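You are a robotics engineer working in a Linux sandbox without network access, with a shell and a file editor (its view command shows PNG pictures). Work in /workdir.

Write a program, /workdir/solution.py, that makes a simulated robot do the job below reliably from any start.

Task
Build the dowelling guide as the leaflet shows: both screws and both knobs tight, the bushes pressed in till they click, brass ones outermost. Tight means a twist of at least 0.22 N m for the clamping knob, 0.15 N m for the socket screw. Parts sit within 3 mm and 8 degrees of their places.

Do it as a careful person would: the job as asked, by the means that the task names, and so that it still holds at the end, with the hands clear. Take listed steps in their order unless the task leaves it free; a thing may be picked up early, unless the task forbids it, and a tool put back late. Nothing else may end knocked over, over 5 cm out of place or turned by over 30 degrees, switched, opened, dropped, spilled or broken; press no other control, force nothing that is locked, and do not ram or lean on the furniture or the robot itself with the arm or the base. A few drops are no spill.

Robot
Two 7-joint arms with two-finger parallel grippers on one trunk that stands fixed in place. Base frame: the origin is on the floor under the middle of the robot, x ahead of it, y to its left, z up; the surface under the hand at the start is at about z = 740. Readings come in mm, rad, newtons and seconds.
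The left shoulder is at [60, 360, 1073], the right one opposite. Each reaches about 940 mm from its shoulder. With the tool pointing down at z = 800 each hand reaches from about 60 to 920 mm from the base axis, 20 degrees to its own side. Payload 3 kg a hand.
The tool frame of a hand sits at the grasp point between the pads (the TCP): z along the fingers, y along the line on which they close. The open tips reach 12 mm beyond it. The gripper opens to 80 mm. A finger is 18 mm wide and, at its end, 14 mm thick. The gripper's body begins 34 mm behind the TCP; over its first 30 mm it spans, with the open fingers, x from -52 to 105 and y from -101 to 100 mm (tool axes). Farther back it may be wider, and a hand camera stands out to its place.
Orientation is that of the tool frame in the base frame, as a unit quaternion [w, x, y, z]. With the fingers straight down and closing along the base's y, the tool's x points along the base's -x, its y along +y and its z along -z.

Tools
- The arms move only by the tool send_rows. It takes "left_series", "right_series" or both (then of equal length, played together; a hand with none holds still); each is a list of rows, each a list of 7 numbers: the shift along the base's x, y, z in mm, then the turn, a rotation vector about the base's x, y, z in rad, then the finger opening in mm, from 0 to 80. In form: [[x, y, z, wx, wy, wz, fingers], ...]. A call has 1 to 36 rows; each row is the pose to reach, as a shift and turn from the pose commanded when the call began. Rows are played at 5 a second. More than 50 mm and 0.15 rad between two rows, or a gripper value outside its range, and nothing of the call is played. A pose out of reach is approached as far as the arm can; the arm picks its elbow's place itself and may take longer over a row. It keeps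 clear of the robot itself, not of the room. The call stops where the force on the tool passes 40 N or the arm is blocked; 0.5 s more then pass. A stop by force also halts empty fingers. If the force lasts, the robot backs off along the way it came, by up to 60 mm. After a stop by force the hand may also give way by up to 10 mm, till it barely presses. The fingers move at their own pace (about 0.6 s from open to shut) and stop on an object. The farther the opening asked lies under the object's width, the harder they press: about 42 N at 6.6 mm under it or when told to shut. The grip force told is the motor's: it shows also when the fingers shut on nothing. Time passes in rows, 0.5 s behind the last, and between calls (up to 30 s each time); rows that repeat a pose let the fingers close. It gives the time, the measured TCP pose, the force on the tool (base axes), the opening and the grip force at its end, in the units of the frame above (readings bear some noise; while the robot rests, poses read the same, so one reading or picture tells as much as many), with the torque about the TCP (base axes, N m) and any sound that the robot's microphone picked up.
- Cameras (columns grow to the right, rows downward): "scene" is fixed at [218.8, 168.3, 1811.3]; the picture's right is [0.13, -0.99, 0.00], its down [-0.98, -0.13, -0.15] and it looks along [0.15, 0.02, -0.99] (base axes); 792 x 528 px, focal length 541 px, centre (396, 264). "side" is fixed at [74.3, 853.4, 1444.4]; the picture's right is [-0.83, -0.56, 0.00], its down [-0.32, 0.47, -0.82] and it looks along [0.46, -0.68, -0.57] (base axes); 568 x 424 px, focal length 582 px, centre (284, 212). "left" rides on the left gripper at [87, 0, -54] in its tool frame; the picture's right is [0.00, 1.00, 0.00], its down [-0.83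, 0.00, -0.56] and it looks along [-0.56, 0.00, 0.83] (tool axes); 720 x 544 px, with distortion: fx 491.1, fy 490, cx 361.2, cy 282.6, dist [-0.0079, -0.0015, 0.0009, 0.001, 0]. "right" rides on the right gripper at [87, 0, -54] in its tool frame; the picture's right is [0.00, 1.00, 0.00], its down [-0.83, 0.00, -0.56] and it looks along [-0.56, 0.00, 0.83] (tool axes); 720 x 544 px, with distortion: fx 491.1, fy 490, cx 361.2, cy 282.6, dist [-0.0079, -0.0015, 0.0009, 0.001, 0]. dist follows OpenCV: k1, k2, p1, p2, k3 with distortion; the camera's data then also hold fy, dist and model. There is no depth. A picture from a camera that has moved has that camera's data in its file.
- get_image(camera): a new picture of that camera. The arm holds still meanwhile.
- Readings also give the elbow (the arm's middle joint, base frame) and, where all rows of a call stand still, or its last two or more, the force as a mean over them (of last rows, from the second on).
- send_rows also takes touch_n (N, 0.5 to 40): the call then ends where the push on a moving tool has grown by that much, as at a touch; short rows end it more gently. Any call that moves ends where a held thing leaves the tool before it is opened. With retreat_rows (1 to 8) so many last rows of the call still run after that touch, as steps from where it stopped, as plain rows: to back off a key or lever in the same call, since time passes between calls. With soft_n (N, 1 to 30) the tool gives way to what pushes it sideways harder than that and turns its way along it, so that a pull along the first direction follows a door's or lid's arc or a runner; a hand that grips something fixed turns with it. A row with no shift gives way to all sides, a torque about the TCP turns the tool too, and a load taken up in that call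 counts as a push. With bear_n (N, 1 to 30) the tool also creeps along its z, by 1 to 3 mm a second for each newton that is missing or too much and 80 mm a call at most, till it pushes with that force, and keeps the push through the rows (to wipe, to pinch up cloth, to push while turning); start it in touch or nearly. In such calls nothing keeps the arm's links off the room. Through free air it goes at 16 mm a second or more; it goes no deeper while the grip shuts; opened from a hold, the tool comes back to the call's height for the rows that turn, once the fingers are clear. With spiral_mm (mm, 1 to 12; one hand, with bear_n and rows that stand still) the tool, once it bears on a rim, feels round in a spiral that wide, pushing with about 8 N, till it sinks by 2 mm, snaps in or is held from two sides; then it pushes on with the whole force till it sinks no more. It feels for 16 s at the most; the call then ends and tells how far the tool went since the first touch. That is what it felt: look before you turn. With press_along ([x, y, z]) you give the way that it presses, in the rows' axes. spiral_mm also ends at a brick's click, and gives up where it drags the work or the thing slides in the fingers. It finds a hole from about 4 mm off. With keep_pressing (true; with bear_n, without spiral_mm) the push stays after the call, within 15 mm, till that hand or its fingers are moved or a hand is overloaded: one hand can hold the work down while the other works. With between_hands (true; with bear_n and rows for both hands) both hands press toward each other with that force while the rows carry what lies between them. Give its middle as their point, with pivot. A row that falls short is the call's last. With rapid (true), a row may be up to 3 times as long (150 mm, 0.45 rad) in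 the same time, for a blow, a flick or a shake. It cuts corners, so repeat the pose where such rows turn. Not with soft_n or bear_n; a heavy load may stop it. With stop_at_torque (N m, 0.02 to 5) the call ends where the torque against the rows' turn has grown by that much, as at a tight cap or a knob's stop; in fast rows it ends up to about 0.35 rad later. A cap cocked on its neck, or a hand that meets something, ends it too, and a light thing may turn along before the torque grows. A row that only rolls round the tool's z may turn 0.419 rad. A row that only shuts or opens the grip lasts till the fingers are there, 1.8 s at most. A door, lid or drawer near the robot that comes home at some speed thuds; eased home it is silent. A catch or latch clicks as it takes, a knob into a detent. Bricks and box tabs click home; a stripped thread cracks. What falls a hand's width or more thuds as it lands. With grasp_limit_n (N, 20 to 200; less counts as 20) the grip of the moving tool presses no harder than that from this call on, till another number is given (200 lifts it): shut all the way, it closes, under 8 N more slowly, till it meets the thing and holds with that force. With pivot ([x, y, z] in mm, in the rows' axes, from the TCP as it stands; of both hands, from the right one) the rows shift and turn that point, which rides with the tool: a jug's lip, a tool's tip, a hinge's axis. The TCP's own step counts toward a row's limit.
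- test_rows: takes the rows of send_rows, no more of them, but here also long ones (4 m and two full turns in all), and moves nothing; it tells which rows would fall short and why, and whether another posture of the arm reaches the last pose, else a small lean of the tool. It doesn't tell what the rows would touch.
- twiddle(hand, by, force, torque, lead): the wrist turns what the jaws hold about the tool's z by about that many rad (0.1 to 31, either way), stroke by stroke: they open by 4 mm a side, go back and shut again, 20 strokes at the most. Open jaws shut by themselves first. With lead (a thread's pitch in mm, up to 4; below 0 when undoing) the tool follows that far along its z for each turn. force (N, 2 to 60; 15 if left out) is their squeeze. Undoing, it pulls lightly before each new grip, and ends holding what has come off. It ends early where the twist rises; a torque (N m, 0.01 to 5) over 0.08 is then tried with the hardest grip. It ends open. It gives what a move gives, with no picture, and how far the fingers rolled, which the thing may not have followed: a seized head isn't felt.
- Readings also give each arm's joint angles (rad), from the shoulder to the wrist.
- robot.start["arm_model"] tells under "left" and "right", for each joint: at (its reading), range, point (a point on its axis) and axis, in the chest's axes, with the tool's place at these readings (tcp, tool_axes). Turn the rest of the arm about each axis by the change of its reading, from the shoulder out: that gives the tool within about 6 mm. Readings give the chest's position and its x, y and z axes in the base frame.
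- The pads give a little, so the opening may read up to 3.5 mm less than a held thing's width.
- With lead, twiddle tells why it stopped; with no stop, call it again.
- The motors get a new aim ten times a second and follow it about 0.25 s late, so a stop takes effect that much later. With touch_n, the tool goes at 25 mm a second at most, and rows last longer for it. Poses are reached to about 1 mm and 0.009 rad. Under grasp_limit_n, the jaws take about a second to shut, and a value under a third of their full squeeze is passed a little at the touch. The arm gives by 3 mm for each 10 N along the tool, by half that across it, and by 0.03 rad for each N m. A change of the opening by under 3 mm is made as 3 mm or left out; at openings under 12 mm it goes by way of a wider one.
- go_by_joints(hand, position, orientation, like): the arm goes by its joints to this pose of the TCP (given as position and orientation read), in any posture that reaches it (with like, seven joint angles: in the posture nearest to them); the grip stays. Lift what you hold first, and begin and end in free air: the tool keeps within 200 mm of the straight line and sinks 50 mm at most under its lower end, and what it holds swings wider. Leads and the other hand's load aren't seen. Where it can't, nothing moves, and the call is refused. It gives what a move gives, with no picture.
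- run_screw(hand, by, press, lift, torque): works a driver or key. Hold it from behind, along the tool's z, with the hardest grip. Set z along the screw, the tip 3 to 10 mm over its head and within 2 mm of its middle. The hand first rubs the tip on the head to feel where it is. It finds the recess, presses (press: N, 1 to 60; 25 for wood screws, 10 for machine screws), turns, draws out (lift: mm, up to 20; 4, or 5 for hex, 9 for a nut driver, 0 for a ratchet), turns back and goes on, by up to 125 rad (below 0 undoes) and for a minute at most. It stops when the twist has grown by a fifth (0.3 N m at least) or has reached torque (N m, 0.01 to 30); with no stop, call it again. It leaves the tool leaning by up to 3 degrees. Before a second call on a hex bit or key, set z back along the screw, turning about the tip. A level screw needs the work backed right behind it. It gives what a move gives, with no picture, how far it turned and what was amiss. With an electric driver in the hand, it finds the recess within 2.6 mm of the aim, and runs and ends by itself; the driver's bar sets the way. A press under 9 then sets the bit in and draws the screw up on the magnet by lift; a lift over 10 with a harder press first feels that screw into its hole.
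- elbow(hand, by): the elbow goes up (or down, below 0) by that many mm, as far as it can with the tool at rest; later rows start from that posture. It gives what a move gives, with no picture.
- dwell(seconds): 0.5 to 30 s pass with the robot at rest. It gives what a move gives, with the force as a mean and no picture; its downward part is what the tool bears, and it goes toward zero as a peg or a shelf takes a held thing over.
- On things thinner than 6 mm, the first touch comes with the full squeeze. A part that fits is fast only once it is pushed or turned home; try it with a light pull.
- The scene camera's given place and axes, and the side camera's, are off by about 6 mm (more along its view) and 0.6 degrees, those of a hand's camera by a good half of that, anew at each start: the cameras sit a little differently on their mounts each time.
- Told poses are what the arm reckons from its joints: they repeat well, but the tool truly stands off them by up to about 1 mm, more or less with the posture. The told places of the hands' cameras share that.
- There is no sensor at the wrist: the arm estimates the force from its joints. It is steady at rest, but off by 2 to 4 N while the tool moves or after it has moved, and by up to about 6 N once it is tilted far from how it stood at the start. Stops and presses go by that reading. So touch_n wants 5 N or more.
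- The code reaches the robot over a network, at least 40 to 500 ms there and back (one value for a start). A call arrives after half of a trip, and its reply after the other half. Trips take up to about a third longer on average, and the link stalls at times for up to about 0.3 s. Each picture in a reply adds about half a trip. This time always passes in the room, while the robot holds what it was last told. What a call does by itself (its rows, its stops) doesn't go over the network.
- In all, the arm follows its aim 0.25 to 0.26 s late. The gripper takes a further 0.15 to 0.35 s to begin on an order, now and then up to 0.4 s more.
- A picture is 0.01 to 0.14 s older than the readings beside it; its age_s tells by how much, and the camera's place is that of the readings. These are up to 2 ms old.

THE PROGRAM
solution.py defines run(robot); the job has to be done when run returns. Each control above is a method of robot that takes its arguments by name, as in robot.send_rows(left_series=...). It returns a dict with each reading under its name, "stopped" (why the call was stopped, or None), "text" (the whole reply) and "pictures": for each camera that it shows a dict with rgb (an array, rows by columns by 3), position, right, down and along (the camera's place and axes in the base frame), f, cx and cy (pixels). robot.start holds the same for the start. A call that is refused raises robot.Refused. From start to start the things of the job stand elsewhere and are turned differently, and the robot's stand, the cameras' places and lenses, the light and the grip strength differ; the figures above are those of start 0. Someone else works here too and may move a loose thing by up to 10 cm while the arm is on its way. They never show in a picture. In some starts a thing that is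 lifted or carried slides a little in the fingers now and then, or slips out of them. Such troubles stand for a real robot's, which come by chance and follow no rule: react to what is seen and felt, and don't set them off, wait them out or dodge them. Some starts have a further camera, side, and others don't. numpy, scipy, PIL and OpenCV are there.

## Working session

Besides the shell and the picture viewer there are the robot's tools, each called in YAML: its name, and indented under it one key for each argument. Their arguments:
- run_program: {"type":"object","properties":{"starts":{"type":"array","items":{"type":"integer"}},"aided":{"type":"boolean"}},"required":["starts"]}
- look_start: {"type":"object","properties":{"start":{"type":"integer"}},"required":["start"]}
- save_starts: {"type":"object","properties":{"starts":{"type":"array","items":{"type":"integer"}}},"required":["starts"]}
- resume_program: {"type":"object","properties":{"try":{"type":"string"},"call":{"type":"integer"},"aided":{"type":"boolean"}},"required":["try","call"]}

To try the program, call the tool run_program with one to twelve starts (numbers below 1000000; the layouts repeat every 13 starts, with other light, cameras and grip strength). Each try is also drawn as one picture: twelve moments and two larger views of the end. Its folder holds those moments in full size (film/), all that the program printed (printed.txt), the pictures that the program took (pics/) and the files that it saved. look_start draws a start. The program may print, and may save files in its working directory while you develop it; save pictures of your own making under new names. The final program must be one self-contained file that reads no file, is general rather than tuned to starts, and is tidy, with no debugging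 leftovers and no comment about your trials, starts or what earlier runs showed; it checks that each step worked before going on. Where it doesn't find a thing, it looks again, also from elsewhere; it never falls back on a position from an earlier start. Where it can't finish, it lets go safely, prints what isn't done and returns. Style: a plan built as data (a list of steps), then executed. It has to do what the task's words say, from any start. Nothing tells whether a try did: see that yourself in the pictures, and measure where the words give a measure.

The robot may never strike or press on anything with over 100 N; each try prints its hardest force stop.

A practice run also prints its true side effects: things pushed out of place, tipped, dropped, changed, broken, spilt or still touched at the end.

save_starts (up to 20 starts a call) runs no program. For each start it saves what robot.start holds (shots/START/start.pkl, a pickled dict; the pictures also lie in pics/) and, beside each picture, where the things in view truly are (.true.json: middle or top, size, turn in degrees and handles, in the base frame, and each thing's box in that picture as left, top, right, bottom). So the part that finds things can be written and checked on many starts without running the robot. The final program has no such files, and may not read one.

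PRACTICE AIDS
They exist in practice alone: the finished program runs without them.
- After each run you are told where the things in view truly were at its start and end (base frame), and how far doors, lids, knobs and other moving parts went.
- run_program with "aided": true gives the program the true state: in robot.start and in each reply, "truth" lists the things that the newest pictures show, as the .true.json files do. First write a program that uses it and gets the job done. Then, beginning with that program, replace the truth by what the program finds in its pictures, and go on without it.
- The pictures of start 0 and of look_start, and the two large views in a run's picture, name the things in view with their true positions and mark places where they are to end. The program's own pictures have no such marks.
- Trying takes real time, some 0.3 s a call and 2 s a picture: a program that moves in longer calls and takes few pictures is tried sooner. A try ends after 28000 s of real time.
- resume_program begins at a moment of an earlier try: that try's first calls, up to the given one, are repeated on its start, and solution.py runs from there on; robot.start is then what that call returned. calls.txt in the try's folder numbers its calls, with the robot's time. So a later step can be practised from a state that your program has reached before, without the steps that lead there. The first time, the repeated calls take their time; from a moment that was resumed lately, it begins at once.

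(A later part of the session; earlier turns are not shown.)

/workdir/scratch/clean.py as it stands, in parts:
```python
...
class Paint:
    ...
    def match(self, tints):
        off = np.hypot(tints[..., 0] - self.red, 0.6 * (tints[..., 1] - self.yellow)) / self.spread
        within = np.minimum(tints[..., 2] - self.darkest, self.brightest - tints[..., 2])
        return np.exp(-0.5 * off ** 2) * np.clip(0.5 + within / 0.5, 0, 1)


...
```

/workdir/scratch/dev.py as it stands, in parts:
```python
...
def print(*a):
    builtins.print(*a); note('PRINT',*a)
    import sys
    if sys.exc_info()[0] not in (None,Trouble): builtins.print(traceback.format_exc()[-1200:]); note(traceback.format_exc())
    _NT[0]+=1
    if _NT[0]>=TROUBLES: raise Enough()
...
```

```bash
cd /workdir && sed -n 1008,1064p runs/040_start140/trace.txt | sed -E "s/\[\"stopped in row ([0-9]+) \([a-z]+ hand\): the force on the tool changed by as much.*/TOUCH \1/; s/ send / /; s/ moved.*//" | cut -c1-260 | sed -n '8,45p'
```

```text
   #796 1720.6 l 5  p[446.5, -58.4, 851.4] F[-0.8, 1.7, 0.1] T0.1 w36.6 
   #797 pic 183 left aim_at
refit_load knob [448.2 -56.9 842.4] yaw -22.4 tilt 1.3 err[0.2 0.1 2.4] yaw -22.0 tilt 6 grasp [-1.3 -0.4  9.1] rot 22.2  [0.79, 0.79, 0.72, 0.74, 0.37] cpu 0.1
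refit True base [499.5  15.  788. ] yaw -22.1 tilt 0.0 err[ 0.5 -0.  -0. ] yaw -112.0 tilt 0
   #798 1722.8 l 2  p[446.5, -58.5, 851.2] F[-1.3, 2.0, -0.3] T0.13 w36.6 
   #799 1724.3 l 4 {'touch_n': 7} p[445.6, -59.8, 844.7] F[-1.5, 1.0, 0.4] T0.09 w36.6 TOUCH 4
   #800 1725.7 l 3 {'touch_n': 7} p[445.6, -59.8, 844.7] F[-1.6, 1.2, 0.6] T0.1 w36.6 TOUCH 2
   #801 1727.1 l 2 {'touch_n': 10} p[445.6, -59.9, 844.7] F[-1.6, 1.5, 0.6] T0.08 w36.6 TOUCH 2
   #802 1728.6 l 2 {'touch_n': 10} p[445.6, -59.9, 844.7] F[-1.5, 1.6, 0.6] T0.08 w36.6 TOUCH 2
   #803 1742.2 l 3 {'bear_n': 10, 'spiral_mm': 3, 'press_along': [0, 0, -1]} p[438.1, -56.7, 845.1] F[-0.1, 0.0, -1.3] T0.2 w36.6 ['the left tool went since the first touch: [-7.8, 3.1, 0.5]', 'stopped in row 3 (left hand): it sank and bears again, or is held 
   #804 1743.6 l 2 {'touch_n': 10} p[438.1, -56.7, 844.5] F[-0.1, 0.3, -1.0] T0.2 w36.6 TOUCH 2
   #805 1745.0 l 2 {'touch_n': 10} p[438.1, -56.7, 844.5] F[0.2, 0.8, -0.9] T0.17 w36.6 TOUCH 2
   #806 1746.7 l 4  p[438.4, -56.2, 857.7] F[-1.1, 0.3, -2.3] T0.07 w36.6 
plan_put cost 7.2 left p[447.  -58.9 842.5] lean 22 yaw -142 held[-0.8 -2.1 22. ] psi 22 w 38 o 50   cpu 0.0
   #808 1748.9 l 4  p[446.9, -59.5, 874.8] F[-1.2, 2.2, 0.3] T0.05 w36.6 
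   #809 pic 184 left aim_at
refit_load knob [448.6 -58.  866.1] yaw -22.1 tilt 0.5 err[0.6 0.  2.1] yaw -22.0 tilt 7 grasp [-1.4 -0.5  8.9] rot 22.5  [0.8, 0.79, 0.76, 0.7, 0.35] cpu 0.2
refit True base [494.6  15.5 788. ] yaw -24.3 tilt 0.0 err[ 0.6  0.5 -0. ] yaw -114.0 tilt 0
   #810 1751.9 l 5  p[439.1, -55.8, 850.4] F[-2.6, 1.2, 0.4] T-0.03 w36.6 
   #811 pic 185 left aim_at
refit_load knob [440.9 -54.2 841.6] yaw -24.2 tilt 0.5 err[-0.1  0.8  1.6] yaw -24.0 tilt 7 grasp [-1.4 -0.5  9. ] rot 22.9  [0.77, 0.76, 0.73, 0.73, 0.4] cpu 0.1
refit True base [494.5  15.5 788. ] yaw -24.3 tilt 0.0 err[ 0.5  0.5 -0. ] yaw -114.0 tilt 0
   #812 1754.0 l 2  p[439.1, -56.6, 851.6] F[-1.9, 1.0, 0.3] T-0.1 w36.6 
   #813 1755.6 l 4 {'touch_n': 7} p[438.1, -56.7, 844.5] F[-2.4, 0.3, 1.3] T-0.11 w36.6 TOUCH 4
   #814 1757.0 l 3 {'touch_n': 7} p[438.1, -56.8, 844.5] F[-2.7, 0.9, 1.2] T-0.13 w36.6 TOUCH 2
   #815 1758.5 l 2 {'touch_n': 10} p[438.1, -56.8, 844.5] F[-2.3, 0.9, 1.1] T-0.11 w36.6 TOUCH 2
   #816 1759.9 l 2 {'touch_n': 10} p[438.1, -56.8, 844.5] F[-2.5, 1.2, 1.2] T-0.12 w36.6 TOUCH 2
   #817 1773.9 l 3 {'bear_n': 10, 'spiral_mm': 3, 'press_along': [0, 0, -1]} p[431.0, -52.8, 845.5] F[-2.5, 0.5, -1.6] T0.08 w36.6 ['the left tool went since the first touch: [-7.3, 3.9, 0.9]', 'stopped in row 3 (left hand): it sank and bears again, or is held
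   #818 1775.3 l 3 {'touch_n': 10} p[431.2, -53.0, 844.6] F[-2.6, 0.2, -1.2] T0.08 w36.6 TOUCH 2
   #819 1776.8 l 2 {'touch_n': 10} p[431.2, -53.0, 844.6] F[-2.2, 0.3, -0.7] T0.04 w36.6 TOUCH 2
   #820 1778.5 l 4  p[431.3, -52.6, 857.1] F[-3.2, 0.7, -2.4] T-0.05 w36.6 
plan_put cost 7.2 left p[439.3 -56.2 842.3] lean 23 yaw -144 held[-0.7 -2.1 21.8] psi 23 w 38 o 50   cpu 0.0
   #822 1780.8 l 4  p[438.7, -56.3, 874.4] F[0.0, 0.7, -1.6] T0.1 w36.6 
   #823 pic 186 left aim_at
refit_load knob [440.7 -55.  865.7] yaw -24.3 tilt 0.0 err[-0.3  0.   1.7] yaw -24.0 tilt 7 grasp [-1.4 -0.1  8.9] rot 23.0  [0.81] cpu 0.0
refit True base [490.3  17.  788. ] yaw -26.6 tilt 0.0 err[ 0.3 -0.  -0. ] yaw -116.0 tilt 0
   #824 1783.6 l 5  p[431.5, -52.4, 851.4] F[-2.4, 1.5, 0.2] T-0.04 w36.6 
   #825 pic 187 left aim_at
```

```bash
cd /workdir && cat > scratch/y5.py <<'EOF'
import re,glob,numpy as np
np.set_printoptions(precision=1,suppress=True)
def vec(s): return np.array(s.split(),float)
rows=[]
for f in sorted(glob.glob('/workdir/runs/0[34]*_start*/trace.txt')):
    key=bar=yaw=aim=None; t0=0
    for l in open(f):
        if m:=re.match(r'refit_load hex key .*err\[([^]]*)\].*grasp \[([^]]*)\] rot ([0-9.]+)',l): key=vec(m[1]); g=vec(m[2]); ro=float(m[3])
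        elif m:=re.match(r'refit True stop bar .*err\[([^]]*)\]',l): bar=vec(m[1])
        elif m:=re.match(r'plan_put cost.* yaw (-?\d+)',l): yaw=float(m[1])
        elif m:=re.match(r'   #\d+ ([0-9.]+) (send|run_) (.) .* p\[([^]]*)\]',l):
            p=vec(m[4].replace(',',' '))
            if m[2]=='run_' and key is not None:
                c,s=np.cos(np.radians(yaw)),np.sin(np.radians(yaw)); T=np.array([[-c,-s,0],[-s,c,0],[0,0,1]])
                k='G' if 'twist has grown' in l else 'N' if 'no recess' in l else '?'
                rows.append((f.split('/')[3],k,float(m[1])-t0,T@key,T@bar,T@(p-aim),g,ro,yaw,m[3]))
            aim=p; t0=float(m[1])
for k in 'GN?':
    R=[r for r in rows if r[1]==k]; K=np.array([r[3] for r in R]); B=np.array([r[4] for r in R]); D=np.array([r[5] for r in R])
    print(k,len(R),'key',K.mean(0),K.std(0),'bar',B.mean(0),B.std(0),'rel',(K-B).mean(0),(K-B).std(0),'moved',D.mean(0),D.std(0))
G=[r for r in rows if r[1]=='G']
print('corr x,z',np.corrcoef([r[3][0]-r[4][0] for r in G],[r[3][2] for r in G])[0,1],'corr rel x, moved x',np.corrcoef([r[3][0]-r[4][0] for r in G],[r[5][0] for r in G])[0,1],'corr final z, key z',np.corrcoef([r[3][2] for r in G],[r[5][2] for r in G])[0,1])
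for r in rows:
    if r[1]!='G' or r[2]>40: print(r[0],r[1],f'{r[2]:.0f}s','rel',r[3]-r[4],'moved',r[5],'grasp',r[6],r[7],r[8],r[9])
EOF
python3 scratch/y5.py
```

```text
G 113 key [-0.5  0.1 -0.5] [0.7 0.5 0.8] bar [0.3 0.1 0. ] [0.6 0.5 0. ] rel [-0.8  0.  -0.5] [0.7 0.4 0.8] moved [ -0.1  -0.  -11.4] [1.3 1.1 0.9]
N 12 key [-0.8  0.1 -1.3] [0.6 0.5 0.7] bar [0.6 0.2 0. ] [0.6 0.4 0. ] rel [-1.5 -0.  -1.3] [0.8 0.5 0.7] moved [ 1.7 -0.3 -8.6] [1.9 1.8 1.3]
? 2 key [-0.6 -0.1 -1.4] [0.  0.4 0.8] bar [ 1.  -0.2  0. ] [0.2 0.3 0. ] rel [-1.6  0.1 -1.4] [0.1 0.1 0.8] moved [  8.2  -2.2 -13.7] [ 2.6  0.3 13.2]
corr x,z 0.6306638399301826 corr rel x, moved x -0.113091701003294 corr final z, key z 0.7963782261512221
031_start68 N 33s rel [0.3 0.6 0.4] moved [ -0.4  -0.1 -10.4] grasp [-0.6  0.6 48.8] 0.4 89.0 r
031_start69 G 42s rel [-1.1  0.6 -0.7] moved [  1.7  -0.1 -11.6] grasp [-0.  -0.8 48. ] 0.5 89.0 r
031_start71 G 41s rel [-0.3 -0.6 -0.4] moved [ -1.1   0.2 -11.2] grasp [ 0.1  0.7 48. ] 0.4 89.0 r
031_start75 N 63s rel [-1.   0.3 -0.6] moved [  0.3  -0.  -10.9] grasp [-0.   0.2 47.6] 0.1 88.0 r
032_start83 N 63s rel [-0.5 -0.4 -1.1] moved [ 4.6  0.7 -7. ] grasp [-0.  1. 49.] 0.2 88.0 r
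037_start117 G 61s rel [-2.6 -0.3 -2.1] moved [  0.9   1.7 -12.7] grasp [-0.1 -0.5 49.9] 0.9 89.0 r
037_start117 N 63s rel [-1.9  0.6 -2. ] moved [ -0.9  -0.8 -10.9] grasp [-0.1 -0.7 49.7] 1.3 89.0 r
038_start118 N 63s rel [-1.2  0.8 -0.9] moved [ 1.   1.9 -7.3] grasp [-0.1 -0.8 49.1] 0.1 101.0 r
038_start120 N 63s rel [-1.5 -0.5 -2.2] moved [ 1.7  2.6 -8. ] grasp [-0.1 -0.7 49.3] 0.6 90.0 r
038_start120 N 63s rel [-2.7  0.  -2.5] moved [-1.4  0.6 -8.8] grasp [ 0.  -0.9 49.1] 1.1 89.0 r
038_start120 G 61s rel [-2.2 -0.9 -2.6] moved [ -3.    1.5 -12.9] grasp [ 0.2 -0.7 49.2] 1.3 90.0 r
038_start121 N 63s rel [-2.2 -0.8 -1.3] moved [ 1.7  0.4 -7.7] grasp [ 0.6  0.9 49. ] 0.2 89.0 r
038_start121 N 63s rel [-2.3 -0.5 -1.3] moved [ 2.5 -3.6 -7.9] grasp [ 0.5  0.4 48.7] 0.1 89.0 r
038_start127 N 63s rel [-1.   0.5 -1.2] moved [ 4.  -0.6 -7.4] grasp [ 0.3  0.1 49.2] 0.1 90.0 r
040_start133 ? 58s rel [-1.5  0.  -2.1] moved [ 5.5 -1.8 -0.5] grasp [ 0.3 -0.3 47.7] 0.4 90.0 r
040_start133 N 63s rel [-1.3 -0.7 -1.3] moved [ 3.2 -2.8 -8.8] grasp [ 0.3 -0.2 47.3] 0.5 90.0 r
040_start133 N 63s rel [-2.5 -0.3 -1.8] moved [ 3.4 -2.1 -8. ] grasp [ 0.2 -0.5 46.9] 0.2 90.0 r
040_start133 ? 53s rel [-1.7  0.1 -0.6] moved [ 10.8  -2.5 -26.9] grasp [ 0.1 -0.5 45.8] 0.9 90.0 r
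040_start134 G 44s rel [-0.3 -0.1 -1.2] moved [  2.1   0.5 -12. ] grasp [ 0.7 -0.2 48.9] 0.2 90.0 r
040_start138 G 59s rel [-1.1  1.2 -1.1] moved [  1.5  -1.  -11.6] grasp [ 0.   0.3 48.4] 0.2 90.0 r
```

```bash
cd /workdir; ls; wc -l src/*.py; cat src/k_steps.py
```

```text
__pycache__
pics
runs
scratch
shots
solution.py
src
start0
   111 src/a_geom.py
   116 src/b_view.py
   124 src/c_shape.py
    71 src/d_fit.py
   155 src/e_kinds.py
   169 src/f_world.py
   193 src/g_find.py
   190 src/h_hand.py
   259 src/i_grasp.py
   532 src/j_cell.py
   280 src/k_steps.py
  2200 total


# ---------------------------------------------------------------- the steps of the job

PITCH, STROKE = 1.25, 240   # mm a turn of the threads; degrees a stroke of the wrist
SCREW_TORQUE = 0.45         # N m, with a margin over the 0.15 asked
KNOB_TORQUES = ((2, 0.5), (3, 0.36), (5, 0.3))  # the mean of so many noisy readings (N m) proves the 0.22 asked


def misfit(thing, seat, world):
    """How far a thing is from sitting in the seat, as a share of what is allowed. The key has a loose fit."""
    goal = nearest_turn([pose.shifted(-seat.drop * Z) for pose in seat.goals(world)], thing.pose)
    off = thing.middle - goal(thing.shape.middle)
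    turned = abs(wrap(thing.pose.yaw - goal.yaw)) if seat.kind in (BAR, PLATE, SPACER) else 0
    tipped = np.radians(angle(thing.pose.axis, goal.axis)) * thing.shape.radius
    aside = max(np.hypot(*off[:2]), tipped)
    return max(aside / (10 if seat.kind is KEY else 1.8), off[2] / seat.play, -off[2] / 3, turned / 5)


def occupant(cell, seat):
    """The thing that is nearest to the seat."""
    place = seat.pose(cell.world)(seat.kind.shape.middle)
    return min(cell.world.all(seat.kind), key=lambda thing: np.linalg.norm(thing.middle - place), default=None)


def filled(cell, seat):
    """Whether a part sits in the seat already. If one of its kind has been lost sight of, look there."""
    world = cell.world
    if seat.kind in world.missing():
        guess = Thing(seat.kind, seat.pose(world))
        if cell.inspect(guess) and misfit(guess, seat, world) < 1:
            world.add(seat.kind, guess.pose)
    thing = occupant(cell, seat)
    return thing is not None and misfit(thing, seat, world) < 1


def confirm(cell, hand, thing, seat):
    """See that a thing just let go sits in the seat, unless it was heard to click in."""
    world, view = cell.world, hand.look()
    cell.refit_seat(seat, view)
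    thing.pose = nearest_turn([pose.shifted(-seat.drop * Z) for pose in seat.goals(world)], thing.pose)
    if not (cell.clicked or cell.refit(thing, view, LIKELY) and misfit(thing, seat, world) < 0.75):
        if not (cell.inspect(thing) and misfit(thing, seat, world) < 1):
            raise Trouble(f"the {seat.kind.name} does not sit in its place")


def count_as_seated(cell, seat):
    thing = occupant(cell, seat)
    if thing.pose.tilt > 90:
        thing.pose = thing.pose @ Pose(2 * thing.shape.middle, turn(Y, 180))
    thing.pose = Pose((*thing.middle[:2], seat.pose(cell.world).p[2]), turn(Z, thing.pose.yaw))
    thing.seated = True


def put(cell, seat):
    """Fetch a part and set it in its seat."""
    if not filled(cell, seat):
        hand = cell.fetch(seat)
        thing = hand.load
        cell.forget_clicks()
        cell.let_go(hand, cell.lower(hand, seat))
        confirm(cell, hand, thing, seat)


def mount(cell, seat):
    put(cell, seat)
    count_as_seated(cell, seat)


def put_key_back(cell):
    put(cell, cell.key_seat)


def thread_left(cell, hand, seat):
    """See how far a screw or knob still has to go down its thread."""
    thing, view, finds = occupant(cell, seat), hand.look(), []
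    if cell.refit_seat(seat, view):
        bottom, others = seat.pose(cell.world).p - seat.thread * Z, cell.world.beside(thing)
        for rise, spun in product(np.linspace(0, seat.thread, 4), {0, seat.kind.period / 3, -seat.kind.period / 3}):
            pose = fit(thing.shape, Pose(bottom + rise * Z, turn(Z, spun) @ thing.pose.R), [view],
                       (0.3, 0.3, 3, 0.01, 0.01, 10), (8, 5, 3, 2), others)
            finds.append((merit(thing.kind, pose, [view], others), pose))
    worth, pose = likeliest(finds)
    if worth < 0.8 * LIKELY:
        raise Trouble(f"the {seat.kind.name} is not to be seen in its place")
    thing.pose = pose
    return pose.p[2] - bottom[2]


def roll(hand, place, end, sink=0.0):
    """Roll the upright hand about a place to the yaw `end`, sinking by so many mm."""
    start = hand.yaw(hand.pose)
    shares = [*np.linspace(0, 1, 2 + int(abs(end - start) / 22)), 1]
    hand.play([Pose(place - sink * t * Z, upright(start + t * (end - start))) for t in shares])


def screw_down(cell, seat, level, squeeze, stroke):
    """Work a screw or knob down its thread, the TCP `level` mm above its foot: grip it, have stroke(hand, thread left)
    turn it, let go and wind the wrist back, till a stroke tells that it was the last. Tells the thread then left."""
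    thing, width = occupant(cell, seat), seat.kind.grips[0].width
    start = thing.pose.p + level * Z
    sweeps = {hand: [Pose(start, upright(hand.mid_yaw(start) + off)) for off in (118, 0, 118 - STROKE)]
              for hand in cell.hands}
    hand = min(sweeps, key=lambda hand: sum(map(hand.effort, sweeps[hand])))
    wound, period = hand.mid_yaw(start) + 118, seat.kind.period or 1
    cell.travel(hand, Pose(start + 40 * Z, upright(wound)), width + 12, sweeps[hand])
    left = thread_left(cell, hand, seat)
    first = wound + wrap(thing.pose.yaw - wound, period)
    lowest = seat.pose(cell.world).p + (level - seat.thread) * Z
    hand.go((Pose(lowest + (left + 28) * Z, upright(first)), 8))
    if hand.feel(Pose(lowest + left * Z, upright(first))):
        raise Trouble(f"the fingers met something on their way to the {seat.kind.name}")
    for _ in range(20):
        hand.fingers(0, squeeze)
        if abs(hand.width - width) > 4:
            raise Trouble(f"the fingers missed the {seat.kind.name}")
        done, last = stroke(hand, left), hand.yaw(hand.pose)
        left -= PITCH * (first - last) / 360
        thing.pose = Pose(lowest + (max(left, 0) - level) * Z, turn(Z, last))
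        if done:
            cell.let_go(hand, width + 12)
            return thread_left(cell, hand, seat)
        if left < -3:
            break
        hand.fingers(width + 12)
        first = wound + wrap(last - wound, period)
        roll(hand, lowest + max(left, 0) * Z, first)
    raise Trouble(f"the {seat.kind.name} does not go down its thread")


def spin(hand, way):
    """Spin what the hand holds `way` mm down its thread, or as far as one stroke goes."""
    degrees = min(STROKE, 360 * way / PITCH)
    roll(hand, hand.pose.p, hand.yaw(hand.pose) - degrees, PITCH * degrees / 360)


def screw_stroke(hand, left):
    spin(hand, left + 0.5)
    return left + 0.4 < PITCH * STROKE / 360


def run_screw_in(cell, seat):
    """Run a screw in with a light grip, which slips once the head is down."""
    if not any(screw_down(cell, seat, 37.5, 20, screw_stroke) < 0.7 for _ in range(3)):
        raise Trouble("the screw does not go in")


def tighten_screw(cell, seat):
    """Turn a screw with the hex key till it resists, and see that its head is down."""
    socket = Seat(KEY, BAR, (*seat.place[:2], 32 - seat.thread), 0, lean=3)
    for _ in range(4):
        hand = cell.fetch(socket)
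        cell.aim_at(hand, socket, 6)
        reply = hand.call("run_screw", hand=hand.name, by=12, press=10, lift=5, torque=SCREW_TORQUE)
        hand.go((hand.pose.shifted(25 * Z), 6))
        if thread_left(cell, hand, seat) < 1.8 and "twist has grown" in reply["text"]:
            return
    raise Trouble("the screw does not go tight")


def tighten_knob(cell, seat):
    """Spin a knob down its stud. The loose base would swing round with it as it goes tight, so take the last of the
    thread in small steps, pressing the base to the board and feeling the twist after each."""
    idle, twists = [], []

    def stroke(hand, left):
        idle.append(hand.twist)
        if left > 1:
            spin(hand, left - 0.7)
            return False
        end, tight = hand.yaw(hand.pose) - STROKE + 12, False
        hand.play([hand.pose.shifted(-7 * Z)] * 3)
        while not tight and hand.yaw(hand.pose) > end and hand.push > 8:
            hand.play([hand.pose.turned(turn(Z, -10))] * 3)
            twists.append(hand.twist)
            felt = np.subtract(twists, np.median(idle + twists[:-5]))
            tight = any(len(felt) >= count and felt[-count:].mean() > least for count, least in KNOB_TORQUES)
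        hand.play([hand.pose.turned(turn(Z, 1)).shifted(6.5 * Z)] * 3)
        return tight

    if screw_down(cell, seat, 25.5, 200, stroke) > 1.5:
        raise Trouble("the knob is stuck above the washer")


def press_in(cell, seat):
    """Set a bush in its hole and, unless it has clicked by then, press it with the finger tips, ever harder."""
    put(cell, seat)
    if not cell.clicked:
        top = seat.pose(cell.world)((0, -3 * np.sign(seat.place[1]), 20 + TIP))
        bush, spots = occupant(cell, seat), [Pose(top, upright(yaw)) for yaw in range(0, 360, 15)]
        move = cheapest(putting(cell.relief(bush), hand, spots, Pose(), 0, 1) for hand in cell.hands)
        if not (hand := move.hand):
            raise Trouble(f"there is no room to press the {seat.kind.name} in")
        cell.travel(hand, move.tool.shifted(12 * Z), 0, [move.tool])
        for step in (2, 4, 6):
            hand.feel(move.tool.shifted(-3 * Z))
            if not cell.clicked:
                hand.play(hand.between(hand.pose, hand.pose.shifted(-24 * Z), step))
            hand.go((move.tool.shifted(8 * Z), 5))
            if cell.clicked:
                break
        cell.let_go(hand, 40)
        confirm(cell, hand, bush, replace(seat, play=1.2))
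    count_as_seated(cell, seat)
    if not cell.clicked:
        print(f"The {seat.kind.name} sits flush, but no click was heard.")


def look_round(cell):
    """Find the things, and note how the key stands."""
    cell.survey(STAND, KEY)
    key = cell.world.the(STAND).pose.inv() @ cell.world.the(KEY).pose
    cell.key_seat = Seat(KEY, STAND, (0, 65 * np.sign(key.p[1]), 2), 20, lean=3, yaw=key.yaw)


def free_hands(cell):
    for hand in cell.hands:
        if not hand.load and hand.width > hand.opening + 2:
            cell.let_go(hand, hand.width + 12)
    for hand in cell.hands:
        if hand.load:
            cell.set_aside(hand)


# ---------------------------------------------------------------- the plan

SCREW_SEATS = [Seat(SCREW, BAR, (0, y, 0), 18, thread=6) for y in (46, -46)]
KNOB_SEATS = [Seat(KNOB, BASE, (-20, y, 67.5), 4.5, play=2.5, thread=7.5) for y in (86, -86)]

PLAN = [
    ("find the base and the parts", look_round),
    ("lay the stop bar in the recess", mount, Seat(BAR, BASE, (28, 0, 23), 3, play=1.6)),
    *[step for seat in SCREW_SEATS
      for step in (("set a socket screw in the bar", mount, seat), ("run a socket screw in", run_screw_in, seat))],
    *[("tighten a socket screw", tighten_screw, seat) for seat in SCREW_SEATS],
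    ("put the hex key back in its stand", put_key_back),
    *[("put a spacer on its stud", mount, Seat(SPACER, BASE, (-20, y, 26), 46)) for y in (86, -86)],
    ("put the guide plate on the studs", mount, Seat(PLATE, BASE, (-20, 0, 48), 14)),
    *[("put a washer on its stud", mount, Seat(WASHER, BASE, (-20, y, 58), 8, drop=6)) for y in (86, -86)],
    *[step for seat in KNOB_SEATS
      for step in (("set a knob on its stud", mount, seat), ("tighten a knob", tighten_knob, seat))],
    *[(f"press a {kind.name} in", press_in, Seat(kind, PLATE, (0, y, 0), 10, play=4))
      for kind, y in ((BRASS, 54), (STEEL, 18), (STEEL, -18), (BRASS, -54))],
    ("take the hands away", Cell.park),
]


def attempt(cell, title, action, *arguments):
    """Carry out one step; after a trouble, with free hands and a fresh look again. Tells whether it is done."""
    cell.shunned, troubles, upset = [], 0, False
    cell.forget_clicks()
    for hand in cell.hands:
        hand.barred = []
    for _ in range(25):
        try:
            if upset:
                free_hands(cell)
                cell.survey()
                upset = False
            action(cell, *arguments)
            return True
        except OutOfReach:
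            continue
        except Exception as trouble:
            print(f"{title}: {trouble}")
            troubles, upset = troubles + 1, True
            if troubles == 8:
                break
    return False


def run(robot):
    cell = Cell(robot)
    for done, step in enumerate(PLAN):
        if not attempt(cell, *step):
            attempt(cell, "put down what the hands hold", free_hands)
            attempt(cell, *PLAN[-1])
            print("Not done: " + "; ".join(title for title, *_ in PLAN[done:]))
            return
    print("The dowelling guide is built.")
```

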